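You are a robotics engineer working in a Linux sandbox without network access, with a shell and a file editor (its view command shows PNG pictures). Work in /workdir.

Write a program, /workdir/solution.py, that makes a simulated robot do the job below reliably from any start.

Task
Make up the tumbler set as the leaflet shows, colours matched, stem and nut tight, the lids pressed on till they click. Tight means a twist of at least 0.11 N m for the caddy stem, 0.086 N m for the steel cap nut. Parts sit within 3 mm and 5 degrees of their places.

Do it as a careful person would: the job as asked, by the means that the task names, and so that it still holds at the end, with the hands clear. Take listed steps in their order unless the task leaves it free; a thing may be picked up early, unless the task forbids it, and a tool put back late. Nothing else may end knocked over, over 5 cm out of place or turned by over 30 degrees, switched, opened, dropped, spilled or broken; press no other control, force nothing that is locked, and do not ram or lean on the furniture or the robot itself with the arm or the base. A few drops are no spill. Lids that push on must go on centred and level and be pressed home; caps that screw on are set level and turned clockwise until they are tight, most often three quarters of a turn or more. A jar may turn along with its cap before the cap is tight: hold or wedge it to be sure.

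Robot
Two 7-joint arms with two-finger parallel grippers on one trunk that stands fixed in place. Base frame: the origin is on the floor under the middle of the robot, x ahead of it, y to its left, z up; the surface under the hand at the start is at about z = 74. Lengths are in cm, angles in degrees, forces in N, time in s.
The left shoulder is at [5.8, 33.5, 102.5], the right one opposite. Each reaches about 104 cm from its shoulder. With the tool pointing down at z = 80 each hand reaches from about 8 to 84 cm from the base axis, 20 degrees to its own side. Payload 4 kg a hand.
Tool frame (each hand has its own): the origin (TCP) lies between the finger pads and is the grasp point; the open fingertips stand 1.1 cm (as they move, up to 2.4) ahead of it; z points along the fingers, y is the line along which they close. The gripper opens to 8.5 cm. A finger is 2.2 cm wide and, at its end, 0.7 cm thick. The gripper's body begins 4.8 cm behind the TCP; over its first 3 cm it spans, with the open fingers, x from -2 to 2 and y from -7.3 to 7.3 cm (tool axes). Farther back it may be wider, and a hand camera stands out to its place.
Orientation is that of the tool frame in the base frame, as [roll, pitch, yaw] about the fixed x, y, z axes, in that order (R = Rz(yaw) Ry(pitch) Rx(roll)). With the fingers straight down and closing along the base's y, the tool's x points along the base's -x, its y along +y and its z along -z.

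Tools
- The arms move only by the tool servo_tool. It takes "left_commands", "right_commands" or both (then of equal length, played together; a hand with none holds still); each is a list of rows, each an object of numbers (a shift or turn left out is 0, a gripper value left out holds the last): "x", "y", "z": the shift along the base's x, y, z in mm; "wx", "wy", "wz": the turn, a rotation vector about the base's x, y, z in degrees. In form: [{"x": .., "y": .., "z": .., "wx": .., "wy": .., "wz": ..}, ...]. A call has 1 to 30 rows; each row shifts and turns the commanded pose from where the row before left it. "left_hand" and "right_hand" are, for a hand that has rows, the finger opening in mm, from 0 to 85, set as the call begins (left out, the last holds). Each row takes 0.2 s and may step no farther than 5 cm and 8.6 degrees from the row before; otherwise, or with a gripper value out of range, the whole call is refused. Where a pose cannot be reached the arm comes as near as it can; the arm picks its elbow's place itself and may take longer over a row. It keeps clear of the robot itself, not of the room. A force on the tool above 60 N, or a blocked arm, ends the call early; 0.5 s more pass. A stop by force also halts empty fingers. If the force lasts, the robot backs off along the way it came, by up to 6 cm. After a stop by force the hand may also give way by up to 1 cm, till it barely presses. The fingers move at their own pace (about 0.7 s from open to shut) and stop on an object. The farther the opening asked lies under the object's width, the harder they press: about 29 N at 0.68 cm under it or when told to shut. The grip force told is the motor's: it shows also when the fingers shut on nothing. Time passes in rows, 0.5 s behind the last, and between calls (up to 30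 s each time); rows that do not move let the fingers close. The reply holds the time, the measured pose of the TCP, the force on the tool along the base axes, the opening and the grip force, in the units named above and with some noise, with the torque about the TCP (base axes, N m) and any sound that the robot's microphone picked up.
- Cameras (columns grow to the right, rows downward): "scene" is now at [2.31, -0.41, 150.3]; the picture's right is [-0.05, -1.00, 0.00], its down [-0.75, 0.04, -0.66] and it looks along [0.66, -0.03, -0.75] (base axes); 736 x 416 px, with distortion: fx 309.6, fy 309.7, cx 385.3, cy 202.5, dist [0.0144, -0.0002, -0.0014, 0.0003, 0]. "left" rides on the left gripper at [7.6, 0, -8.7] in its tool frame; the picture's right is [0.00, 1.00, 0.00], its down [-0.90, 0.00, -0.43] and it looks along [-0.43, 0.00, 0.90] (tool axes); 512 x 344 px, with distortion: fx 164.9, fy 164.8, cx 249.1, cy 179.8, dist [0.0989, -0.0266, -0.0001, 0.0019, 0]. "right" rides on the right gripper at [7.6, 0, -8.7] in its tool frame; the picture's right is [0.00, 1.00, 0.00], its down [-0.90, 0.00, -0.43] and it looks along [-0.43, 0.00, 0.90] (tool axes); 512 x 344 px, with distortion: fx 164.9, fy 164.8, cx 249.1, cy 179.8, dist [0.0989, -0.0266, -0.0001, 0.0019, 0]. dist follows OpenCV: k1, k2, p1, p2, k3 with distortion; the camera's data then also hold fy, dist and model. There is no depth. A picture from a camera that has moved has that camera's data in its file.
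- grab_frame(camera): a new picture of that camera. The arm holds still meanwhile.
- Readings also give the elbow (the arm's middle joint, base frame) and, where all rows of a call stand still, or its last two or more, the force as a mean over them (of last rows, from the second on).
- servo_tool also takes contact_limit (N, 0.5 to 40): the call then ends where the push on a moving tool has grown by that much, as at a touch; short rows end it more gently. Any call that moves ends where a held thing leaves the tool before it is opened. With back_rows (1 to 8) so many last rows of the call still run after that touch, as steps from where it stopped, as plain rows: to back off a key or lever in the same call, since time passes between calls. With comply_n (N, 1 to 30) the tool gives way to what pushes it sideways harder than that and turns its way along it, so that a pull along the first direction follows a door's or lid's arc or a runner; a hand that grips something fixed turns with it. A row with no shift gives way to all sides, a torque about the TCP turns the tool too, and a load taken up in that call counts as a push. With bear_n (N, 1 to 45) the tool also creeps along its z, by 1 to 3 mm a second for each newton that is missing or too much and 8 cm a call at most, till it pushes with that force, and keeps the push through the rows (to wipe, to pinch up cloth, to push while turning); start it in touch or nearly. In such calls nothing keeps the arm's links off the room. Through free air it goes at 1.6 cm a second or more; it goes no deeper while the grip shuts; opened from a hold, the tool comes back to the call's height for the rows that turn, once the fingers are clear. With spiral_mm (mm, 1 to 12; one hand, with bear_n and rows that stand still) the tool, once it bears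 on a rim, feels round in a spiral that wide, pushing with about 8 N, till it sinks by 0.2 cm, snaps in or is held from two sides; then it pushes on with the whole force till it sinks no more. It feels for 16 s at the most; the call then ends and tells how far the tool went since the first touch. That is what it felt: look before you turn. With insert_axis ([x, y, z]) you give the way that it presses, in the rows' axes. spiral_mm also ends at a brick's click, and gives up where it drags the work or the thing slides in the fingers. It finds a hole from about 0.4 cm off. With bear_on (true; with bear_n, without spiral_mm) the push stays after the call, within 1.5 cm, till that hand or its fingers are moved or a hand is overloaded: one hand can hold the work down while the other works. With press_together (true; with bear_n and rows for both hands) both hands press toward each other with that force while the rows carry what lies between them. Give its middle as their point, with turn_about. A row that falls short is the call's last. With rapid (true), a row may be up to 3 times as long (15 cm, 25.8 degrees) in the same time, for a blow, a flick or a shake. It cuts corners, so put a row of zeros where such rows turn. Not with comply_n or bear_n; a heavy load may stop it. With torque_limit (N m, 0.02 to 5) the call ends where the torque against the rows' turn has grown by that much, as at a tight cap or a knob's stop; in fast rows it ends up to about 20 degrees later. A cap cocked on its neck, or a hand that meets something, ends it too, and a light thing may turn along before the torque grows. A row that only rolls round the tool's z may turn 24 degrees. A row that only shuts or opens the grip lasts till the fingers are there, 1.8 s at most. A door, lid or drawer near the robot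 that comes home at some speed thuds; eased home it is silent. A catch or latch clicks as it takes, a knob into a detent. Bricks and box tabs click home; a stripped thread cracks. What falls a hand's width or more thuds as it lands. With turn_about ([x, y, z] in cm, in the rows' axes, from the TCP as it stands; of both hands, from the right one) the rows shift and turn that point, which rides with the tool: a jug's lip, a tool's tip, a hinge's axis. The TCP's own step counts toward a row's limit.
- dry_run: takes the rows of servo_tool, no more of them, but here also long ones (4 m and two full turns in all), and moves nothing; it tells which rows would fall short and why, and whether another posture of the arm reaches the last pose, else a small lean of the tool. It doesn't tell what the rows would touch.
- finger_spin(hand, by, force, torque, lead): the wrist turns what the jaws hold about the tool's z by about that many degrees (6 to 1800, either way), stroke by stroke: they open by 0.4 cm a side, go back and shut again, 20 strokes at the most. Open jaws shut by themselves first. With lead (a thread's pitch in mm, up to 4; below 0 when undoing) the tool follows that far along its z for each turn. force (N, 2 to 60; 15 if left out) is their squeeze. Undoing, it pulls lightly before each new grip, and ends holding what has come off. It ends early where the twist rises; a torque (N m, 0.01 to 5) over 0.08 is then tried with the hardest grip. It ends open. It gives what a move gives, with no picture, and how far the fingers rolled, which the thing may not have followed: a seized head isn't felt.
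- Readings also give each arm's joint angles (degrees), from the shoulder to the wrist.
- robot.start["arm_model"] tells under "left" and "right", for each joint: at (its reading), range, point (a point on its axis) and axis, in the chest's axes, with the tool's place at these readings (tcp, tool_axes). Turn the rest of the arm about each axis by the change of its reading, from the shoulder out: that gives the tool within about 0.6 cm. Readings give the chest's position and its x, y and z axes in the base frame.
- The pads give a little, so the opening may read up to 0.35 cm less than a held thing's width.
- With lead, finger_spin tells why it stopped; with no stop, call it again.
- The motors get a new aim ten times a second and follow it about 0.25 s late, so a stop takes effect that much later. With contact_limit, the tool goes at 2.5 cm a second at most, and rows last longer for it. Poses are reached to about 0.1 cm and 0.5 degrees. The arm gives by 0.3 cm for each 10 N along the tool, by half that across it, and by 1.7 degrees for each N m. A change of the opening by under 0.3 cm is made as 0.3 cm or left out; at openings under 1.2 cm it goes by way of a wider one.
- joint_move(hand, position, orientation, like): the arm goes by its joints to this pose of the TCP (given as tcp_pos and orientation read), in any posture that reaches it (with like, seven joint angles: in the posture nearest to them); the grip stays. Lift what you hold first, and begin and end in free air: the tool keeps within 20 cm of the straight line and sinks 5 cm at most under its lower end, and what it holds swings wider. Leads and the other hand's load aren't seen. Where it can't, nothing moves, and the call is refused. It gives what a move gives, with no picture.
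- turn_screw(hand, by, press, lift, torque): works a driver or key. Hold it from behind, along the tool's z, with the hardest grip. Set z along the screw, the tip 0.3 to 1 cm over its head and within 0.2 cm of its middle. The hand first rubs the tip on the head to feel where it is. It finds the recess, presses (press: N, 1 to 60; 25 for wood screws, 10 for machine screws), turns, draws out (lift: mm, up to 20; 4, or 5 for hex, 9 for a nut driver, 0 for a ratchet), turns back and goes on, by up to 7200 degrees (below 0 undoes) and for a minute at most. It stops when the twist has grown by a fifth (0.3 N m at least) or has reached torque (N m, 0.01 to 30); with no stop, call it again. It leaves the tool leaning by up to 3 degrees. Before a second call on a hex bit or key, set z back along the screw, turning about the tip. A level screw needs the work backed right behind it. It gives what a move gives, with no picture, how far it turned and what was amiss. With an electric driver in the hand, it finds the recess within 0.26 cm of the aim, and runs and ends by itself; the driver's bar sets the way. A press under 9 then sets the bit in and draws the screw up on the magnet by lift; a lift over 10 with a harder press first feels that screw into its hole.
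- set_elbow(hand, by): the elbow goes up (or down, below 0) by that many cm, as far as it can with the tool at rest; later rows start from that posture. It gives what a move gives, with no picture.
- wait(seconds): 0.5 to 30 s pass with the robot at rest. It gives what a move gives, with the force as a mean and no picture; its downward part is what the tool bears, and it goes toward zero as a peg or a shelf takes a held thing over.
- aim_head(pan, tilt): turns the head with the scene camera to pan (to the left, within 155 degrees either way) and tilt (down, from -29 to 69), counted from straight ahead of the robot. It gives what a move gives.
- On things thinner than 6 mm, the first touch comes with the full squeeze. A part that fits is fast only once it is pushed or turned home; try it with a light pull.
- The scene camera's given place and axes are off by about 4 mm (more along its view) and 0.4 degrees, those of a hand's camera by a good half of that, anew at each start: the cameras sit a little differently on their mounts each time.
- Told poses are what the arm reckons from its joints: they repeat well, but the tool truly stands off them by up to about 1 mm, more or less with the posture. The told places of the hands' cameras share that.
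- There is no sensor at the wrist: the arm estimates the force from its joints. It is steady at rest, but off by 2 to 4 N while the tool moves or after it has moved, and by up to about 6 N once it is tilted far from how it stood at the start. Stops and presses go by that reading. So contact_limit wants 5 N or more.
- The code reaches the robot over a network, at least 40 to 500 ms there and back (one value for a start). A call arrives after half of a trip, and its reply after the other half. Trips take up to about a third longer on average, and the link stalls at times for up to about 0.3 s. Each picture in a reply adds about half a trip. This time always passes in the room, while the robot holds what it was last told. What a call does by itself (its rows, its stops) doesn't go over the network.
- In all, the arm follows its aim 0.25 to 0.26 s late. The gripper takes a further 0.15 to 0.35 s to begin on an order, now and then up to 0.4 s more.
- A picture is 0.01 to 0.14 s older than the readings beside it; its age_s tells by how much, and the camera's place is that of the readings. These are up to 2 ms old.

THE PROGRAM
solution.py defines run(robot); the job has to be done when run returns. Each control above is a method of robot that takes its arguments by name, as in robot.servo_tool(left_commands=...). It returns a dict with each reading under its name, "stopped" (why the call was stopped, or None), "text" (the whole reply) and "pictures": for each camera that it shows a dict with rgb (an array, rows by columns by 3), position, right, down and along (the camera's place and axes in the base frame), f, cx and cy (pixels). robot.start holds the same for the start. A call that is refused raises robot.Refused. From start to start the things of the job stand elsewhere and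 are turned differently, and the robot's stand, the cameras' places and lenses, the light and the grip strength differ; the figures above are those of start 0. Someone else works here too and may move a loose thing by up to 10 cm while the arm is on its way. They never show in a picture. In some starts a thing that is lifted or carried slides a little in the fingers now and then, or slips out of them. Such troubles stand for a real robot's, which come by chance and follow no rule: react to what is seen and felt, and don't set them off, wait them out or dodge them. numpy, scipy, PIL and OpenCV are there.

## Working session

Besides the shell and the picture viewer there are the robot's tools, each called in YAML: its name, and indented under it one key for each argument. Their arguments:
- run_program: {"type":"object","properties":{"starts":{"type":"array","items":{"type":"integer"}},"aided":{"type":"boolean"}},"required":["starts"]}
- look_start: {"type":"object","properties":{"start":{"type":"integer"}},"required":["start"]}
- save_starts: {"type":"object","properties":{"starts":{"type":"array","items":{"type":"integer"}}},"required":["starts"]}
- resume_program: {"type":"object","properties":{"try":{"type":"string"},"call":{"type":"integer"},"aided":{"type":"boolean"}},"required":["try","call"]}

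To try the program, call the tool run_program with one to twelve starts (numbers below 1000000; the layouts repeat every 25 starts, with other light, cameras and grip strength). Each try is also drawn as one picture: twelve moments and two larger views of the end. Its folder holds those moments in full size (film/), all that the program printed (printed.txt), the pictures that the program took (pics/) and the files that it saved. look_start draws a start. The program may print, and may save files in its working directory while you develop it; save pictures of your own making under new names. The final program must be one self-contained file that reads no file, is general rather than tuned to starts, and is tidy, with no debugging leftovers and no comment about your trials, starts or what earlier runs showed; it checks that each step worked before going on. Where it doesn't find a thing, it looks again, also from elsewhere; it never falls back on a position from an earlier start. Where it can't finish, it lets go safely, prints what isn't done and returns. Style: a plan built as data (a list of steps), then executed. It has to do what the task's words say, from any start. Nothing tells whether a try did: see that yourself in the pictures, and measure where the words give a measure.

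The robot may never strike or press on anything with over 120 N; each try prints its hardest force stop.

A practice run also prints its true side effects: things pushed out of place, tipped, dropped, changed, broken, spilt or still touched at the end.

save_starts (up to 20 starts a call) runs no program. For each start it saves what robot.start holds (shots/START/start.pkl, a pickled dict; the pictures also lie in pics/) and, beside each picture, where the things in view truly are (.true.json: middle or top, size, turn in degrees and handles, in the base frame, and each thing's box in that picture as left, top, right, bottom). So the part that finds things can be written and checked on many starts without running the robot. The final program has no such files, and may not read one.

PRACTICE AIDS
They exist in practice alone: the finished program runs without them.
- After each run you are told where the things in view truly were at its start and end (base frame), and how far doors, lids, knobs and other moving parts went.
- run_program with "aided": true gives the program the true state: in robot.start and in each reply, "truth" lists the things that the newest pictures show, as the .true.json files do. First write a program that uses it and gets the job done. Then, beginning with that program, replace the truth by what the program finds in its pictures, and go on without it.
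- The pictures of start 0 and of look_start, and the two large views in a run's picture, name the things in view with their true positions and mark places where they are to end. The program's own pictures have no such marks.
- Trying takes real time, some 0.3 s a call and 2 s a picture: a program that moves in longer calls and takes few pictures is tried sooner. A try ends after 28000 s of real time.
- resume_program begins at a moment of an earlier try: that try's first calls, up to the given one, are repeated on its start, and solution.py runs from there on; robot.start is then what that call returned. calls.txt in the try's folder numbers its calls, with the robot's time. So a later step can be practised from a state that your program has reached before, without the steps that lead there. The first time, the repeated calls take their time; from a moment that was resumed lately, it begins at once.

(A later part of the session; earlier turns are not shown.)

```bash
cd /workdir && cat src/30_arm.py src/40_room.py src/50_bench.py
```

```text
# ----------------------------------------------------------------------------------------------
# The arms
# ----------------------------------------------------------------------------------------------

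UPPER_ARM, FOREARM, WRIST_TO_TCP = 42.08, 31.43, 31.0
LONGEST_REACH = 72.6
WIDEST_WRIST_BEND, WIDEST_WRIST_TWIST = 110.0, 125.0
USUAL_SWIVEL = 45.0
OPEN = 8.5


def lean_of(hold):
    """How far the hand leans from the axis of a part that has this pose in the tool frame."""
    return math.degrees(math.atan2(-hold.axis[0], -hold.axis[2]))


@dataclass
class Stance:
    """A tool pose: the camera lies toward `azimuth`, the hand leans that way by `lean`, and sideways by `bank`."""
    pos: np.ndarray
    azimuth: float
    lean: float
    bank: float = 0.0

    @classmethod
    def of(cls, pose):
        jaws, rise = pose.rot[:, 1], pose.rot[2]
        return cls(pose.pos, *np.degrees(np.arctan2([jaws[0], -rise[0], -jaws[2]], [-jaws[1], -rise[2], flat(jaws)])))

    @classmethod
    def aimed(cls, point, ahead, azimuth, lean):
        """The stance that has a point on its axis, so far ahead of the TCP."""
        return cls(point - ahead * cls(point, azimuth, lean).pose.axis, azimuth, lean)

    @classmethod
    def holding(cls, hold, pose, azimuth):
        """The stance that puts a held part's foot on a pose, with its axis as nearly so as level jaws can."""
        stance = cls(pose.pos, azimuth, wrap(lean_of(hold) + pose.tilt_toward(azimuth)))
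        return stance.shifted(-stance.pose.rot @ hold.pos)

    @property
    def pose(self):
        angles = np.radians([self.azimuth, self.lean, self.bank])
        (cos_a, cos_l, cos_b), (sin_a, sin_l, sin_b) = np.cos(angles), np.sin(angles)
        out, side = np.array([cos_a, sin_a, 0.0]), np.array([sin_a, -cos_a, 0.0])
        up, jaws = UP * cos_b + side * sin_b, side * cos_b - UP * sin_b
        return Pose(self.pos, np.array([out * cos_l - up * sin_l, jaws, -out * sin_l - up * cos_l]).T)

    @property
    def values(self):
        return np.r_[self.pos, self.azimuth, self.lean, self.bank]

    def shifted(self, by):
        return replace(self, pos=self.pos + by)

    def raised(self, by):
        return self.shifted(UP * by)

    def line_to(self, other, stride):
        """Stances along the straight way to another, no more than `stride` and 8 degrees apart."""
        start, change = self.values, other.values - self.values
        count = math.ceil(max(np.linalg.norm(change[:3]) / stride, np.linalg.norm(change[3:]) / min(8, 4 * stride), 1))
        return [Stance(row[:3], *row[3:]) for row in np.linspace(start, start + change, count + 1)[1:]]


class Chain:
    """The kinematics of one arm."""

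    def __init__(self, start, side):
        model, chest = start["arm_model"][side], np.array(start["chest position"], float)
        self.rest, self.limits = np.array(model["at"], float), np.array(model["range"], float)
        self.points, self.axes = np.array(model["point"]) + chest, unit(np.array(model["axis"], float))
        self.tool = Pose(np.array(model["tcp"]) + chest, np.array(model["tool_axes"], float).T)
        self.shoulder = self.points[1]
        self.outward = 1.0 if side == "left" else -1.0

    def forward(self, joints):
        """The tool's pose and the elbow's place at these joint angles, and how the tool moves with each joint."""
        link, points, axes = Pose(np.zeros(3)), [], []
        for point, axis, rot in zip(self.points, self.axes, turn(self.axes * (joints - self.rest)[:, None])):
            points.append(link.place(point))
            axes.append(link.rot @ axis)
            link = link @ Pose(point - rot @ point, rot)
        tool = link @ self.tool
        return tool, points[3], np.vstack([np.cross(axes, tool.pos - np.array(points)).T / 100, np.transpose(axes)])

    def follow(self, joints, stances):
        """How many of the stances the arm gets through before a joint nears its end or the elbow strays."""
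        lowest, highest = np.minimum(self.limits[:, 0] + 4, joints), np.maximum(self.limits[:, 1] - 4, joints)
        for count, stance in enumerate(stances):
            goal = stance.pose
            for _ in range(5):
                tool, elbow, rates = self.forward(joints)
                miss = np.r_[(goal.pos - tool.pos) / 100, Rotation.from_matrix(goal.rot @ tool.rot.T).as_rotvec()]
                change = np.degrees(rates.T @ np.linalg.solve(rates @ rates.T + 1e-6 * np.eye(6), miss))
                joints = joints + change * min(1.0, 8 / max(abs(change).max(), 1e-9))
                if abs(change).max() < 2:
                    break
            strayed = count > 8 and np.linalg.norm(elbow - self.posture(goal)[0]) > 14
            if strayed or abs(change).max() > 4 or np.any(joints < lowest - 0.5) or np.any(joints > highest + 0.5):
                return count
        return len(stances)

    def posture(self, pose):
        """Where the elbow and the wrist are at a tool pose, with the elbow swung outward as usual."""
        wrist = pose.pos - WRIST_TO_TCP * pose.axis
        span, line = np.linalg.norm(wrist - self.shoulder), unit(wrist - self.shoulder)
        along = (span ** 2 + UPPER_ARM ** 2 - FOREARM ** 2) / (2 * span)
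        across = turn(-line * self.outward * USUAL_SWIVEL) @ unit(UP - line * line[2])
        return self.shoulder + along * line + math.sqrt(max(UPPER_ARM ** 2 - along ** 2, 0)) * across, wrist

    def ease(self, stance):
        """How far a stance lies within the arm's reach and the wrist's bend and twist, in cm; below zero it is out."""
        pose = stance.pose
        elbow, wrist = self.posture(pose)
        forearm, span = unit(wrist - elbow), np.linalg.norm(wrist - self.shoulder)
        bend = angle_between(forearm, pose.axis)
        twist = angle_between(*(line - forearm * (line @ forearm) for line in (self.shoulder - elbow, pose.axis)))
        return min(LONGEST_REACH - span, span - 32, (WIDEST_WRIST_BEND - bend) / 2, (bend - 18) / 2,
                   (WIDEST_WRIST_TWIST - twist) / 2)

    def roll(self, stance):
        """The angle of the last joint at a stance."""
        pose = stance.pose
        elbow, wrist = self.posture(pose)
        hinge = np.cross(wrist - elbow, pose.axis) @ pose.rot
        return math.degrees(math.atan2(-self.outward * hinge[0], -hinge[1]))


@dataclass
class Hand:
    """A gripper at an opening; `load` is the part that it holds, and `hold` that part's pose in the tool frame."""
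    chain: Chain
    width: float
    load: Part = None
    hold: Pose = None


class Link:
    """The robot's controls, with its newest readings."""

    def __init__(self, robot):
        self.robot, self.readings = robot, dict(robot.start)

    def call(self, control, **arguments):
        try:
            reply = getattr(self.robot, control)(**arguments)
        except self.robot.Refused as refusal:
            raise Trouble(f"{control} was refused: {refusal}") from None
        self.readings.update(reply)
        return reply

    def picture(self, camera):
        return self.call("grab_frame", camera=camera)["pictures"][camera]


class Arm:
    """One arm with its gripper and camera."""

    def __init__(self, link, side):
        self.link, self.side = link, side
        self.chain = Chain(link.robot.start, side)
        self.aim = self.pose
        self.seat = self.pose.inverse() @ View(link.robot.start["pictures"][side]).told
        self.mount = self.balance = self.load = self.hold = self.held_width = None

    def read(self, name):
        return np.array(self.link.readings[f"{self.side}_{name}"], float)

    @property
    def pose(self):
        return Pose(self.read("tcp_pos"), Rotation.from_euler("xyz", self.read("orientation"), degrees=True).as_matrix())

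    @property
    def stance(self):
        return Stance.of(self.pose)

    @property
    def width(self):
        return float(self.read("width"))

    @property
    def hand(self):
        return Hand(self.chain, self.width, self.load, self.hold)

    def near_turn(self, stance):
        """The stance, with its azimuth counted the short way round from the present one."""
        now = Stance.of(self.aim).azimuth
        return replace(stance, azimuth=now + wrap(stance.azimuth - now))

    def servo(self, rows, **options):
        """Send rows to the arm, and notice if what it holds has left the fingers."""
        reply = self.link.call("servo_tool", **{f"{self.side}_commands": rows}, **options)
        if reply["stopped"] or "bear_n" in options:
            self.aim = self.pose
        if self.load and ("left the tool" in reply["text"] or self.width < self.held_width - 0.7):
            part, self.load = self.load, None
            part.pose = self.pose @ self.hold
            part.lose()
            raise Trouble(f"the {part.name} slipped out of the fingers")
        return reply

    def play(self, stances, **options):
        """Send the tool through the stances, one row each; returns the last reply."""
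        stances = Stance.of(self.aim).line_to(self.near_turn(stances[0]), 4.0) + stances[1:]
        for first in range(0, len(stances), 30):
            rows = []
            for stance in stances[first:first + 30]:
                goal = stance.pose
                twist = Rotation.from_matrix(goal.rot @ self.aim.rot.T).as_rotvec(degrees=True)
                values = np.round(np.r_[10 * (goal.pos - self.aim.pos), twist], 4)
                rows.append(dict(zip(("x", "y", "z", "wx", "wy", "wz"), values.tolist())))
                self.aim = goal
            reply = self.servo(rows, **options)
            if reply["stopped"] or np.linalg.norm(self.pose.pos - self.aim.pos) > 1.5:
                self.aim = self.pose
                break
        return reply

    def sweep(self, corners):
        """Go through free air from corner to corner, putting the elbow back in its place whenever it strays."""
        stances = [stance for first, second in zip(corners, corners[1:])
                   for stance in first.line_to(second, 2.5 if self.load else 3.5) + [second]]
        while stances:
            self.tidy_elbow()
            count = min(max(self.chain.follow(self.read("joint angles"), stances), 2), len(stances))
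            stopped = self.play(stances[:count])["stopped"]
            if stopped or np.linalg.norm(self.pose.pos - stances[count - 1].pos) > 1.5:
                raise Trouble(f"the {self.side} hand did not get through: {stopped or 'out of reach'}")
            stances = stances[count:]
        self.tidy_elbow()

    def glide(self, goal, stride=2.0, **options):
        """Move straight to a stance."""
        return self.play(Stance.of(self.aim).line_to(self.near_turn(goal), stride), **options)

    def stay(self, rows, **options):
        """Rows that stand still."""
        return self.servo([{"x": 0.0}] * rows, **options)

    def spin(self, by, **options):
        """Turn the tool about the upright through its TCP; above zero is anticlockwise from above."""
        count = math.ceil(abs(by) / 8)
        for first in range(0, count, 30):
            if self.servo([{"wz": float(by / count)}] * min(30, count - first), **options)["stopped"]:
                break
        self.aim = self.pose

    def rise(self, by):
        """Go straight up, also after a press, which leaves the arm's own aim lower than the tool."""
        goal = Stance.of(self.aim).raised(by)
        self.glide(goal, 0.8)
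        self.aim = self.pose
        if self.aim.pos[2] < goal.pos[2] - 0.3:
            self.glide(goal, 0.8)

    def settle(self, goal, within=0.06):
        """Come to rest on a stance in free air, as exactly as the joints allow."""
        for _ in range(3):
            goal = self.near_turn(goal)
            self.play(Stance.of(self.aim).line_to(goal, 1.5) + [goal] * 3)
            if np.linalg.norm(self.pose.pos - goal.pos) < within:
                return
            self.aim = self.pose
        if np.linalg.norm(self.pose.pos - goal.pos) > 0.5:
            raise Trouble(f"the {self.side} hand does not get to its place")

    def jaws(self, width):
        """Set the opening and wait for the fingers."""
        for _ in range(2):
            if not self.stay(1, **{f"{self.side}_hand": float(np.clip(10 * width, 0, 85))})["stopped"]:
                break

    def swing_to(self, stance, joints):
        """Go by the joints to a stance, in the posture nearest to the given one."""
        orientation = Rotation.from_matrix(stance.pose.rot).as_euler("xyz", degrees=True)
        self.link.call("joint_move", hand=self.side, position=stance.pos.tolist(), orientation=orientation.tolist(),
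                       like=[float(angle) for angle in joints])
        self.aim = self.pose

    def tidy_elbow(self):
        rise = self.chain.posture(self.pose)[0][2] - self.read("elbow")[2]
        if abs(rise) > 3.0:
            self.link.call("set_elbow", hand=self.side, by=float(rise))
            self.aim = self.pose

    def look(self):
        view = View(self.link.picture(self.side), self.mount, balance=self.balance)
        view.hand = (view.told @ self.seat.inverse(), self.width)
        if self.load:
            self.load.pose = view.hand[0] @ self.hold
        return view


# ----------------------------------------------------------------------------------------------
# Keeping clear of things
# ----------------------------------------------------------------------------------------------

BOX_CORNERS = grid([0, 1], [0, 1], [0, 1])
LEAFLET = grid([83.5], np.arange(-24.0, 22, 2), np.arange(2.0, 36, 2)) @ [[1, 0, 0], [0, 1, 0], [0.3, 0, 1]] + UP * TABLE
WIDE_BERTH = 1.8
STANCE_METRIC = np.array([1, 1, 1, 0.12, 0.25, 0.25])


class Room:
    """What a hand has to keep clear of: points on the things that stand about, and the surfaces under them."""

    def __init__(self, things, trays, caddy):
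        self.things, self.trays, self.caddy = things, trays, caddy
        rims = [tray.place(square_outline(TRAY_HALF, 0.8)) for tray in trays]
        self.points = np.concatenate([thing.skin() for thing in things] + rims + [LEAFLET])

    def floor(self, places):
        heights = floor_at(places, self.trays)
        if self.caddy.pose:
            heights[abs(self.caddy.pose.local(places)[:, :2]).max(axis=1) < CADDY_HALF + 0.3] = CADDY_TOP
        return heights

    def hand_gap(self, stance, width):
        """How far the hand is from the nearest thing (3 at most), and how high above the surface under it."""
        pose, boxes = stance.pose, hand_boxes(width)
        points = pose.local(self.points)
        points = points[np.all((points > boxes.min(axis=(0, 1)) - 3) & (points < boxes.max(axis=(0, 1)) + 3), axis=1)]
        outside = np.maximum(np.maximum(boxes[:, 0] - points[:, None], points[:, None] - boxes[:, 1]), 0)
        corners = pose.place(boxes[:, BOX_CORNERS, [0, 1, 2]].reshape(-1, 3))
        return np.linalg.norm(outside, axis=2).min(initial=3.0), np.min(corners[:, 2] - self.floor(corners))

    def part_gap(self, part):
        """How far a part is from the nearest thing or surface."""
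        points = part.pose.local(self.points)
        gaps = [np.hypot(np.maximum(flat(points) - radius, 0),
                         np.maximum(abs(points[:, 2] - (top + bottom) / 2) - (top - bottom) / 2, 0)).min()
                for radius, bottom, top in part.shape.sections]
        rims = np.concatenate(part.hulls(0))
        return min(*gaps, np.min(rims[:, 2] - self.floor(rims)))

    def gap(self, hand, stance):
        """How far a hand, with what it holds, would be from everything."""
        gaps = self.hand_gap(stance, hand.width)
        return min(*gaps, self.part_gap(replace(hand.load, pose=stance.pose @ hand.hold)) if hand.load else 3.0)

    def in_sight(self, points, eye):
        """The share of the points that nothing hides from the eye."""
        return 1 - np.mean(np.any([thing.blocks(thing.pose.local(points), thing.pose.local(eye), 0.0)
                                   for thing in self.things], axis=0))

    def route(self, hand, start, goal):
        """The corners of a free way between two stances, or None.

        An empty hand likes to travel high; a loaded one keeps low and over the table, where a fall does least harm.
        """
        chain = hand.chain
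        swing = chain.outward * (chain.roll(start) - chain.roll(goal))
        ends = (start, replace(goal, azimuth=start.azimuth + swing + wrap(goal.azimuth - start.azimuth - swing)))
        gaps = [self.gap(hand, end) for end in ends]
        least_ease = min(0.0, chain.ease(start) - 0.1)
        nearest = min(TABLE_FRONT + 3.5, start.pos[0] - 0.5, goal.pos[0] - 0.5) if hand.load else 35.0

        def free(stance):
            apart = [np.linalg.norm((stance.values - end.values) * STANCE_METRIC) for end in ends]
            berth = min(WIDE_BERTH, *(gap - 0.2 + 0.08 * way for gap, way in zip(gaps, apart)))
            return (stance.pos[0] > nearest and chain.ease(stance) > least_ease
                    and (abs(chain.roll(stance)) < 168 or apart[0] < 1.5) and self.gap(hand, stance) > berth)

        def burden(stance):
            strain = 1 + 0.2 * max(2 - chain.ease(stance), 0)
            if hand.load:
                return strain + 0.04 * (stance.pos[2] - TABLE) + 0.15 * max(TABLE_FRONT + 9 - stance.pos[0], 0)
            return strain + 0.15 * max(92 - stance.pos[2], 0)

        def passable(first, second):
            return all(map(free, middle_first(stances[first].line_to(stances[second], 1.2))))

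        for count, spread in ((250, 8), (900, 14)):
            stances = list(ends) + [stance for stance in waypoints(*ends, count, spread) if free(stance)]
            places = np.array([stance.values for stance in stances]) * STANCE_METRIC
            burdens = np.array([burden(stance) for stance in stances])
            lengths = np.linalg.norm(places - places[:, None], axis=2)
            order = cheapest_way(lengths * (burdens + burdens[:, None]) / 2 + 2, passable)
            if order:
                return [stances[index] for index in order]
        return None


def waypoints(start, goal, count, spread):
    """Stances that a way may pass: straight above its ends, and scattered about and above the line between them."""
    random = np.random.default_rng(0)
    shares = np.clip(random.uniform(-0.4, 1.4, (count, 1)) + random.normal(0, 0.25, (count, 2)), 0, 1)
    values = start.values + shares[:, [0, 0, 0, 1, 1, 1]] * (goal.values - start.values)
    scatter = random.normal(size=(count, 6)) * [1, 0.7, 1.6, 2, 0, 0] * random.uniform(1, spread, (count, 1))
    scatter[:, 2] = abs(scatter[:, 2])
    values[:, 4:] *= random.choice([1, 1, 0.5, 0], (count, 1))
    return [end.raised(rise) for end in (start, goal) for rise in (2, 4, 7, 10, 14, 19)] + [
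        Stance(row[:3], *row[3:]) for row in values + scatter]


def middle_first(items):
    """The items in an order that samples the whole list early."""
    return [items[index - 1] for index in sorted(range(1, len(items) + 1), key=lambda index: -(index & -index))]


def cheapest_way(costs, passable):
    """A cheap chain of points from point 0 to point 1 whose links are passable, or None."""
    passable = cache(passable)
    near = costs <= np.sort(costs, axis=1)[:, :14].max(axis=1)
    near[:2] = True
    links = np.where(near | near.T, costs, np.inf)
    while True:
        total, before = dijkstra(links, indices=1, return_predecessors=True)
        if not np.isfinite(total[0]):
            return None
        order = [0]
        while order[-1] != 1:
            order.append(int(before[order[-1]]))
        blocked = next((link for link in zip(order, order[1:]) if not passable(*link)), None)
        if blocked is None:
            break
        links[blocked] = links[blocked[::-1]] = np.inf
    for index in range(len(order) - 2, 0, -1):
        first, middle, last = order[index - 1:index + 2]
        if costs[first, last] < costs[first, middle] + costs[middle, last] and passable(first, last):
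            del order[index]
    return order


# ----------------------------------------------------------------------------------------------
# What is known of the table
# ----------------------------------------------------------------------------------------------

class Bench:
    """The caddy, the trays and the parts, where they were last seen; a part that is not found has no pose."""

    def __init__(self):
        self.caddy, self.trays = Caddy(None), {}
        self.parts = [Part(kind, colour) for kind in ("tumbler", "boot", "lid") for colour in COLOURS]
        self.parts += [Part("stem", "wood"), Part("grip", "brown")] + [Part("holder", "wood") for _ in COLOURS]
        self.parts += [Part("straw", "steel") for _ in COLOURS] + [Part("nut", "steel"), Part("pin", "steel")]

    def of_kind(self, kind):
        return [part for part in self.parts if part.kind == kind]

    def part(self, kind, colour=None):
        return next(part for part in self.of_kind(kind) if colour in (None, part.colour))

    def things(self, *but):
        return [thing for thing in [self.caddy] + self.parts if thing.pose is not None and thing not in but]

    def loose(self, *but):
        """The parts that stand or lie about."""
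        return self.things(self.caddy, *self.caddy.parts, *but)

    def lost(self):
        return [part for part in self.parts if part.pose is None and part.last_seen is not None]

    def coloured(self):
        """Everything that accounts for some colour in a picture."""
        rims = [Band("wood", tray.place(square_outline(TRAY_HALF, 0.8)), TRAY_RIM - TABLE) for tray in self.trays.values()]
        return self.things() + self.caddy.rings + rims

    def room(self, *but):
        return Room(self.things(*but), list(self.trays.values()), self.caddy)

    def fill_stands(self):
        """As the kit comes, a straw stands in each holder and the stem on a pin."""
        for straw, holder in zip(self.of_kind("straw"), self.of_kind("holder")):
            straw.pose = holder.pose
        self.part("pin").pose = self.part("stem").pose

    def search(self, view):
        """Look anywhere in a view for the coloured parts that have not been seen yet."""
        unseen = [part for part in self.parts if part.pose is None and part.last_seen is None and part.colour in TINTS]
        spot_all(view, unseen, list(self.trays.values()), self.things())

    def spot_nut(self, view):
        pose, score = spot(view, self.part("nut"), list(self.trays.values()), self.things())
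        self.part("nut").pose = pose if score > 0.8 else None

    def spot_near(self, view, part, within):
        """Where a standing part shows best near its place, how well, and the other things that count in the view."""
        others = [thing for thing in self.things(part) if flat(thing.pose.pos - part.pose.pos) > 1.0]
        return *spot(view, part, list(self.trays.values()), others, part.pose.pos, within), others

    def sighted(self, view, part, within=1.2, needed=0.55):
        """How well the outline of a standing part fits near its place, where it is then put; 0 if it does not show."""
        pose, score, others = self.spot_near(view, part, within)
        if not score > needed:
            return 0.0
        fit = measure([view], part, pose, others=others, search=0.6)
        part.pose = fit.pose if fit.good else pose
        return max(fit.support, 0.01)

    def note_moves(self, view, *but):
        """Follow any coloured part that a view shows to have left its place; one near by that has gone is lost."""
        for part in self.loose(*but):
            if part.colour in TINTS and part.kind != "holder" and not part.studied:
                score = self.spot_near(view, part, 1.2)[1]
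                if score < 0.2 and not self.sighted(view, part, 11.0, 0.8):
                    LOG("gone?", part.name, round(score, 2), round(flat(part.pose.pos - view.eye)), low=True)
                    if part.colour in COLOURS and flat(part.pose.pos - view.eye) < 20:
                        part.lose()

    def caddy_sighted(self, view):
        """Whether the caddy, with what is fitted to it, shows at or near its place; if so it is measured anew."""
        caddy, others = self.caddy, self.loose()
        for shift, step, swing in ((0.3, 0.1, 2), (1.8, 0.2, 24)):
            near = steps(shift, step)
            changes = grid(near, near, [0], [0], [0], steps(swing, 2))
            fit = measure([view], caddy, best_match([view], caddy, caddy.pose, changes, others=others)[0], LYING_FLAT, others)
            LOG("caddy", len(caddy.parts), fit.pose.pos - caddy.pose.pos, round(fit.pose.yaw, 1), round(fit.support, 2), fit.points, low=fit.support < 0.7)
            caddy.missed = not (fit.support > (0.6 if len(caddy.parts) > 3 else 0.75) and fit.points > 40)
            if not caddy.missed:
                caddy.move_to(fit.pose)
                break
        return not caddy.missed

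    def knocked_out(self, view, part):
        """Whether a fitted part's colour is gone from its seat while the caddy is in its place; if so it is lost."""
        share = colour_share(view, part, self.things(part))
        LOG("base", part.name, round(share, 2), low=not share > 0.6)
        if not share < 0.3:
            return False
        pose = part.pose
        self.caddy.parts.remove(part)
        part.lose()
        if self.caddy_sighted(view):
            return True
        part.pose = pose
        self.caddy.parts.append(part)
        return False
```

```bash
cd /workdir && sed -n 1,420p src/60_job.py
```

```text
# ----------------------------------------------------------------------------------------------
# How the parts are handled
# ----------------------------------------------------------------------------------------------

@dataclass(frozen=True)
class Fitting:
    """How a kind of part is held and where it goes.

    The jaws take it by `diameter`, which may `give`, between the heights `lowest` and `top`, with one of the `leans`.
    When fitted, its foot is `seat` above the caddy's top, having gone `depth` into or over the part of the kind
    `base`. Until it is screwed or pressed home, it stands `proud` of its seat.
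    """
    diameter: float
    lowest: float
    top: float
    leans: tuple
    seat: float
    depth: float
    base: str = None
    proud: float = 0.0
    give: float = 0.0

    def hold_at(self, height, bite, lean):
        """The part's pose in the tool frame when the fingertips go `bite` past a height on its axis."""
        return Stance.aimed(UP * height, tip_reach(self.diameter) - bite, 0, lean).pose.inverse()

    def hold(self, lean):
        """The usual hold at a lean."""
        tips = self.lowest + 1.1 * abs(math.sin(math.radians(lean)))
        bite = min(1.5, (self.top - tips) / 2 / math.cos(math.radians(lean)))
        return self.hold_at(tips + bite * math.cos(math.radians(lean)), bite, lean)

    def odd_holds(self, part):
        """Holds from all sides that have enough of the part between the pads, each with its worth."""
        _, bottom, top = max(part.shape.sections)
        core, skin = UP * np.arange(bottom + 0.05, top, 0.1)[:, None], replace(part, pose=Pose(np.zeros(3))).skin()
        heights, tip = {max((bottom + top) / 2, top - down) for down in (2, 4)}, tip_reach(self.diameter)
        widest = 180 if part.pose.tilt > 110 else 110
        for height, bite, lean in grid(sorted(heights), [1.3, 0.9, 0.5, 0.1, -0.35], steps(widest, 10)):
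            hold = self.hold_at(height, bite, lean)
            along, _, ahead = hold.place(core).T
            pinched = 0.1 * np.sum((abs(along) < 1.0) & (ahead < tip - 0.15) & (ahead > tip - 3))
            if pinched > 0.45 and hold.place(skin)[:, 2].min() > -4.3:
                yield min(pinched, 1.6) + 0.6 * bite - abs(lean) / 60 - height / 30, hold


FITTINGS = {
    "stem": Fitting(1.8, 11.7, 15.0, (0, 8, 15, 25), -0.1, 1.2, proud=0.5),
    "grip": Fitting(4.4, 0.3, 1.8, (0, 10, 20), 14.9, 2.9, "stem"),
    "nut": Fitting(1.94, 0.4, 1.3, (0,), 16.7, 1.1, "stem", proud=0.6),
    "boot": Fitting(5.0, 1.2, 2.6, (12, 18, 24), -1.0, 1.0, give=1.6),
    "tumbler": Fitting(4.2, 6.5, 9.5, (10, 18, 26, 0), -0.6, 2.2, "boot"),
    "lid": Fitting(4.4, 0.65, 1.7, (0, 8, 15, 22), 8.2, 0.7, "tumbler", proud=0.1),
    "straw": Fitting(1.2, 11.0, 14.2, (20, 10, 30, 0, -10, 40, 50), -0.1, 10.0, "lid"),
}
SLENDER = {"stem": "pin", "straw": "holder"}  # the parts that do not stand by themselves, and what they come in
THREADS = {"stem": (0.125, 1330), "nut": (0.1, 2030)}  # pitch, and the degrees for which the thread surely runs free
SCREW_PRESS = 8.0
STROKE, LONG_STEP, SHORT_STEP = 270.0, 90.0, 16.0
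LID_PRESSES = (20, 30, 38, 45)
PRESSING_WIDTH = 1.3
MISSES = ((0, 0), (0, 0), (-0.15, 0), (0.15, 0), (0, 0.15), (0, -0.15), (-0.33, 0), (0.33, 0))  # along and across the pads
SLACK, TIGHT_SLACK = 1.8, 1.0
LIFT = 4.0
HOVER = 1.5
CLEAR_HEIGHT = 90.0
ELBOW_ROOM = 14.0
PARKED = (42.0, 52.0, 104.0)
PARKED_JOINTS = (-75, 34, -79, 89, 33, 84, 130)
USUAL_ROLL = 130.0
WORKING_X = 58.0
CALIBRATION_VIEWS = ((12, 0, 5), (5, 0, 30), (7, 55, 10), (7, 110, 0))


def reaches(room, arm, stances, width, rise, target, roll=USUAL_ROLL):
    """Those of the stances to which a hand can come down by `rise`, as (merit, stance), the best first.

    A good one has room round the hand and within its reach, shows the target to the camera, and is near the `roll`.
    """
    found = []
    for stance in stances:
        ease = min(arm.chain.ease(stance), arm.chain.ease(stance.raised(rise + 1)))
        if ease > 0 and abs(arm.chain.roll(stance)) < 162 and abs(stance.lean) < 85 and abs(stance.bank) < 31:
            gaps = np.array([room.hand_gap(stance.raised(height), width) for height in np.linspace(0, rise, 4)])
            gap, above_floor = gaps.min(axis=0)
            if gap > 0.3 and above_floor > 0.12:
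                sight = room.in_sight(target + 2 * ring(8), stance.raised(rise).pose.place(arm.seat.pos))
                strain = abs(arm.chain.roll(stance) - roll) / 700 + abs(stance.bank) / 30
                found.append((min(gap, 1.6) + 0.15 * min(ease, 4) + sight - strain, stance))
    return sorted(found, key=lambda entry: -entry[0])


def opening(part):
    """How wide the jaws come for a part: narrowly if it has been studied, since it may lie close to something."""
    return FITTINGS[part.kind].diameter + (TIGHT_SLACK if part.studied else SLACK)


def landing_tilt(part, hold, laid):
    """How far from upright a held part is set down to spare the hand a steep lean; None if the hold is unfit.

    Unless the part is to be `laid` on its side, it is little enough for it to drop onto its foot.
    """
    lean, (foot, _, _) = abs(lean_of(hold)), part.shape.sections[0]
    tipping = 0.0 if part.kind in SLENDER else math.degrees(math.atan2(foot, part.shape.height / 2))
    tilt = np.clip(lean - 32, 0, np.clip(lean - 60, 0.45 * tipping, 0.8 * tipping))
    if laid:
        tilt = np.clip(lean - 50, 75, 90)
    return None if lean - tilt > 80 or laid and (lean < 70 or not tipping) else -math.copysign(tilt, lean_of(hold))


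class Job:
    def __init__(self, robot):
        self.link = Link(robot)
        self.arms = [Arm(self.link, side) for side in ("left", "right")]
        self.bench = Bench()
        self.turned = {kind: 0.0 for kind in THREADS}

    # -- moving about

    def way(self, arm, choices, rise):
        """The corners of a free way to `rise` above the first of the stances that a hand can get to, or None."""
        room, goals = self.bench.room(arm.load), [stance.raised(rise) for stance in choices]
        goals = [goal for goal in goals
                 if arm.chain.ease(goal) > 0 and abs(arm.chain.roll(goal)) < 166 and room.gap(arm.hand, goal) > 0.05]
        return next(filter(None, (room.route(arm.hand, Stance.of(arm.aim), goal) for goal in goals[:4])), None)

    def go(self, arm, choices, rise=0.0):
        """Take a hand to `rise` above the first of the stances that it can get to; returns that stance."""
        for other in self.arms:
            if other is not arm:
                self.park(other)
        corners = self.way(arm, choices, rise)
        LOG("route", arm.side, corners and [c.values.round().astype(int).tolist() for c in corners])
        if corners is None:
            raise Trouble(f"the {arm.side} hand finds no free way")
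        arm.sweep(corners)
        arm.settle(corners[-1], within=0.3)
        return arm.near_turn(corners[-1].raised(-rise))

    def park(self, arm):
        """Take a hand aside, out of the other's way and the scene camera's view."""
        parked = Stance(np.array(PARKED) * [1, arm.chain.outward, 1], 180 + 45 * arm.chain.outward, 0)
        if arm.read("joint angles")[1] > 0:
            if np.linalg.norm(arm.pose.pos - parked.pos) < 3:
                return
            corners = self.bench.room(arm.load).route(arm.hand, Stance.of(arm.aim), parked)
            if corners:
                return arm.sweep(corners)
        if arm.pose.pos[2] < 99:
            raise Trouble(f"the {arm.side} hand finds no way aside")
        arm.swing_to(parked, PARKED_JOINTS)

    def set_jaws(self, arm, widths, stance):
        """Set an empty hand to the first of some openings for which there is room, both here and at a stance."""
        room = self.bench.room()
        for width in widths:
            if all(min(room.hand_gap(at, width)) > 0.25 for at in (arm.stance, stance)):
                return arm.jaws(width)

    def nearest_arm(self, place):
        return min(self.arms, key=lambda arm: flat(arm.pose.pos - place))

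    def arm_for(self, place):
        """The arm that holds something, else the one on whose side a place is."""
        return min(self.arms, key=lambda arm: (not arm.load, flat(arm.chain.shoulder - place)))

    # -- looking over the table

    def scene_view(self):
        for arm in self.arms:
            self.park(arm)
        return View(self.link.picture("scene"))

    def survey(self):
        """Take in the whole table from the head."""
        bench = self.bench = Bench()
        view = self.scene_view()
        caddy = find_caddy(view)
        if caddy is None:
            raise Trouble("the caddy is not to be seen")
        bench.caddy.pose = caddy.pose
        bench.caddy.colours = ring_colours(view, bench.caddy)
        for arm in self.arms:
            tray = find_tray(view, bench.caddy, arm.chain.outward)
            if tray:
                bench.trays[arm.side] = tray
        bench.search(view)
        bench.fill_stands()

    def calibrate(self, arm):
        """Find how the hand's camera sits on its mount, from several views of the caddy's rings."""
        caddy, views = self.bench.caddy, []
        inward = unit((arm.chain.shoulder - caddy.pose.pos) * [1, 1, 0])
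        for height, swing, lean in CALIBRATION_VIEWS:
            self.go(arm, [Stance(caddy.pose.pos + back * inward + UP * height, 180 + arm.chain.outward * swing, lean)
                          for back in (2, 5, 8, 11)])
            views.append(arm.look())
        fit = measure_mount(views, caddy)
        LOG("calibrate", arm.side, fit.pose.pos - caddy.pose.pos, round(fit.support, 2))
        if fit.support < 0.8:
            raise Trouble("the caddy's rings are not where they were seen")
        arm.mount, arm.balance = views[0].told.inverse() @ views[0].pose, views[0].balance
        return Pose(np.r_[fit.pose.pos[:2], CADDY_TOP], turn(UP * fit.pose.yaw))

    def look_down(self, arm, y):
        """A view of the table from high above a place along it."""
        self.go(arm, [Stance(np.array([x, y + aside * arm.chain.outward, 100.0]), 180 + 15 * arm.chain.outward, 12)
                      for aside, x in grid([0, 8, 16], [63, 58, 53])])
        return arm.look()

    def look_over(self, arm):
        """Look down on an arm's side of the table and place what stands there."""
        bench = self.bench
        tray = bench.trays.get(arm.side)
        middle = tray.pos[1] if tray else bench.caddy.pose.pos[1] + 28 * arm.chain.outward
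        view = self.look_down(arm, middle)
        tray = find_tray(view, bench.caddy, arm.chain.outward)
        if tray:
            bench.trays[arm.side] = tray
        for part in bench.loose():
            if part.kind not in ("straw", "pin") and not part.studied and abs(part.pose.pos[1] - middle) < 30:
                bench.sighted(view, part, 1.8)
        bench.note_moves(view)
        bench.search(view)
        return view

    def get_bearings(self):
        """Find the kit, calibrate the hand cameras on it, and draw the caddy near."""
        left, right = self.arms
        self.survey()
        bench, pose = self.bench, self.calibrate(right)
        shift = pose.pos - bench.caddy.pose.pos
        for part in bench.loose():
            part.pose = part.pose.shifted(shift)
        bench.trays = {side: tray.shifted(shift) for side, tray in bench.trays.items()}
        bench.caddy.pose = pose
        view = self.look_over(right)
        bench.fill_stands()
        bench.spot_nut(view)
        self.draw_caddy_near(right)
        self.calibrate(left)
        self.look_over(left)
        LOG("missing", [part.name for part in bench.parts if part.pose is None])

    def check_caddy(self, arm):
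        view = arm.look()
        if not self.bench.caddy_sighted(view):
            raise Trouble("the caddy is not where it was")
        return view

    def draw_caddy_near(self, arm):
        """Pinch the wood between the near wells and slide the caddy to where the hands reach over it upright."""
        caddy = self.bench.caddy

        def pinch():
            return Stance.aimed(caddy.pose.place([-4.4, 0, -0.7]), tip_reach(4.1), 180 + caddy.pose.yaw, lean)

        if caddy.pose.pos[0] < WORKING_X + 1.5:
            return
        lean = 20 if caddy.parts else 0
        arm.jaws(5.3)
        self.go(arm, [pinch()], LIFT)
        self.check_caddy(arm)
        stance, shift = pinch(), np.array([WORKING_X - caddy.pose.pos[0], 0, 0])
        arm.settle(stance.raised(1.5), 0.15)
        arm.glide(stance, 0.5, contact_limit=8)
        arm.jaws(3.3)
        arm.glide(stance.shifted(shift), 0.8)
        arm.jaws(5.3)
        caddy.move_to(caddy.pose.shifted(shift))
        arm.settle(stance.shifted(shift).raised(5), 0.3)
        self.check_caddy(arm)

    # -- finding what has gone from its place

    def lookouts(self, part):
        """Views of the table: from above where a part was last seen, over each side, and from the head."""
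        if part.last_seen is not None:
            yield self.look_down(self.arm_for(part.last_seen), part.last_seen[1])
        for arm in self.arms:
            yield self.look_over(arm)
        yield self.scene_view()

    def viewpoints(self, arm, place, azimuth, height):
        """Easy stances, about so high above a place, from which a hand sees it from about an azimuth; the best first."""
        stances = [Stance.aimed(place, (height + more) / math.cos(math.radians(lean)), azimuth + swing, lean)
                   for more, swing, lean in grid([0, 5, 10], steps(30, 15), steps(30, 15))]
        stances = [stance for stance in stances if arm.chain.ease(stance) > 1.5 and abs(arm.chain.roll(stance)) < 145]
        found = reaches(self.bench.room(), arm, stances, OPEN, 0, place)
        found.sort(key=lambda entry: entry[1].pos[2] / 15 + abs(entry[1].lean - 15) / 80 - entry[0])
        return [stance for _, stance in found]

    def look_round(self, place, height):
        """The arm that best gets round a place, and its views from up to three sides."""
        def sides_for(arm):
            sides = (self.viewpoints(arm, place, 180 + side * arm.chain.outward, height) for side in (0, 120, -120))
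            return list(filter(None, sides))

        arm, sides = max(((arm, sides_for(arm)) for arm in self.arms),
                         key=lambda entry: len(entry[1]) - flat(entry[0].chain.shoulder - place) / 200)
        views = []
        for choices in sides:
            self.go(arm, choices)
            if arm.width < OPEN - 0.3:
                arm.jaws(OPEN)
            views.append(arm.look())
        return arm, views

    def tell_ends(self, arm, part, views):
        """Make sure which end of a cup is open, if need be by looking along it, and put its pose right."""
        others = self.bench.things(part)
        for along in sorted((part.pose.axis, -part.pose.axis), key=lambda along: along[0]):
            if abs(top_is_open(views, part, others)) < 0.05:
                choices = self.viewpoints(arm, part.middle + along * part.shape.height / 2, bearing_of(along), 6)
                if choices:
                    self.go(arm, choices)
                    views.append(arm.look())
        LOG("   ends", round(top_is_open(views, part, others), 2), len(views), low=True)
        if top_is_open(views, part, others) < 0:
            part.pose = measure_anyhow(views, part, [part.flipped], others).pose

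    def study(self, part, place):
        """Look at a place from several sides and measure the part there, however it lies; returns whether it is there."""
        bench = self.bench
        for _ in range(2):
            arm, views = self.look_round(place, max(part.shape.height + 3, 8))
            if not views:
                return False
            poses = poses_by_colour(views, part, bench.coloured(), place) + [Pose(place)]
            fit = measure_anyhow(views, part, poses, bench.things())
            middle = fit.pose.place(UP * part.shape.height / 2)
            LOG("study", part.name, place, middle, fit.pose.axis, round(fit.support, 2), fit.points, len(views), low=True)
            if flat(middle - place) < 3.5 or not fit.good:
                break
            place = np.r_[middle[:2], place[2]]
        if not fit.good or fit.support < 0.55:
            return False
        part.pose, part.studied = fit.pose, True
        if part.kind in CUPS:
            self.tell_ends(arm, part, views)
        elif part.kind == "grip" and fit.pose.tilt > 90:
            part.pose = part.flipped
        return True

    def find(self, part, seat=None):
        """Look for a part that has no pose: on its seat if it was last seen over that, then wherever its colour shows."""
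        bench, tried = self.bench, []
        if seat is not None and part.last_seen is not None and flat(part.last_seen - seat) < 2 and self.study(part, seat):
            return
        for view in self.lookouts(part):
            bench.note_moves(view)
            if part.kind == "nut":
                bench.spot_nut(view)
            for place in islice(patches(view, part, bench.coloured()), 2):
                if part.pose is None and all(flat(place - other) > 3 for other in tried):
                    tried.append(place)
                    self.study(part, place)
            if part.pose:
                return

    def find_caddy_again(self):
        bench = self.bench
        view = self.look_down(self.arm_for(bench.caddy.pose.pos), bench.caddy.pose.pos[1])
        if not bench.caddy_sighted(view):
            before, found = bench.caddy.pose, find_caddy(view)
            bench.caddy.move_to(found.pose if found else before)
            if not bench.caddy_sighted(view):
                bench.caddy.move_to(before)
                raise Trouble("the caddy is not to be found")

    # -- picking up and putting down

    def reachable(self, arm, part, stances, width, place, rise, roll):
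        """Those of the stances at which a hand can take or leave a part on a place, as (merit, stance), the best first."""
        stacked = [other for other in self.bench.parts if other.pose and flat(other.pose.pos - place) < 1.0]
        return reaches(self.bench.room(part, *stacked), arm, stances, width, rise,
                       place + UP * min(FITTINGS[part.kind].top, rise), roll)

    def takings(self, arm, part, hold, pose, roll=USUAL_ROLL):
        """The reachable stances, all round its axis, that get a hold on a part at a pose."""
        level = turn(UP * bearing_of(pose.axis)) @ turn([0, pose.tilt, 0])
        stances = [Stance.of(Pose(pose.pos, level @ turn(UP * spin)) @ hold.inverse()) for spin in range(0, 360, 10)]
        return self.reachable(arm, part, stances, opening(replace(part, studied=part.studied and pose is part.pose)),
                              pose.pos, LIFT, roll)

    def leavings(self, arm, part, hold, place, rise, tilt=0.0, roll=USUAL_ROLL):
        """The reachable stances in which a held part touches down on a place."""
        stances = [Stance.holding(hold, part.shape.resting(place, azimuth, tilt), azimuth) for azimuth in range(0, 360, 10)]
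        return self.reachable(arm, part, stances, FITTINGS[part.kind].diameter + SLACK, place, rise, roll)

    def landings(self, arm, part, hold, laid):
        """The free spots on which a hand can set a part down, each with the part's tilt and the stances there.

        A part that is `laid` on its side does not point away from the robot, so that it can be stood up from there.
        """
        tilt = landing_tilt(part, hold, laid)
        spots = [] if tilt is None else self.free_spots(part, part.shape.height / 2 if laid else 0)
        for spot in spots[:20] + spots[20::6]:
            leaving = self.leavings(arm, part, hold, spot, LIFT if part.kind in SLENDER else HOVER, tilt)
            stances = [stance for _, stance in leaving if not laid or (stance.pose @ hold).axis[0] < 0.35]
            if len(stances) > 1:
                yield spot, tilt, stances

    def free_spots(self, part, reach):
        """Level places with room for a part, or for a thing of some reach, those handiest for both arms first."""
        bench, room, reach = self.bench, self.bench.room(part), max(reach, part.shape.radius)
        if part.kind in SLENDER:
            return [stand.pose.pos for stand in bench.of_kind(SLENDER[part.kind]) if stand.pose and
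                    all(flat(other.pose.pos - stand.pose.pos) > 1 for other in bench.loose(part, stand))]
        spots = grid(np.arange(52.0, 76, 2), bench.caddy.pose.pos[1] + np.arange(-36.0, 37, 2), [0])
        spots[:, 2] = room.floor(spots)
        level = np.all([room.floor(spots + (reach + 1.5) * spoke) == spots[:, 2] for spoke in ring(12)], axis=0)
        tall = room.points[room.points[:, 2] > TRAY_RIM + 0.1]
        return sorted((spot for spot in spots[level & (spots[:, 2] < CADDY_TOP)]
                       if flat(tall - spot).min() > reach + 2.5 and flat(room.points - spot).min() > reach + 1.5),
                      key=lambda spot: max(flat(spot - arm.chain.shoulder) for arm in self.arms))

    def can_carry(self, arm, part, hold, take, leave):
```

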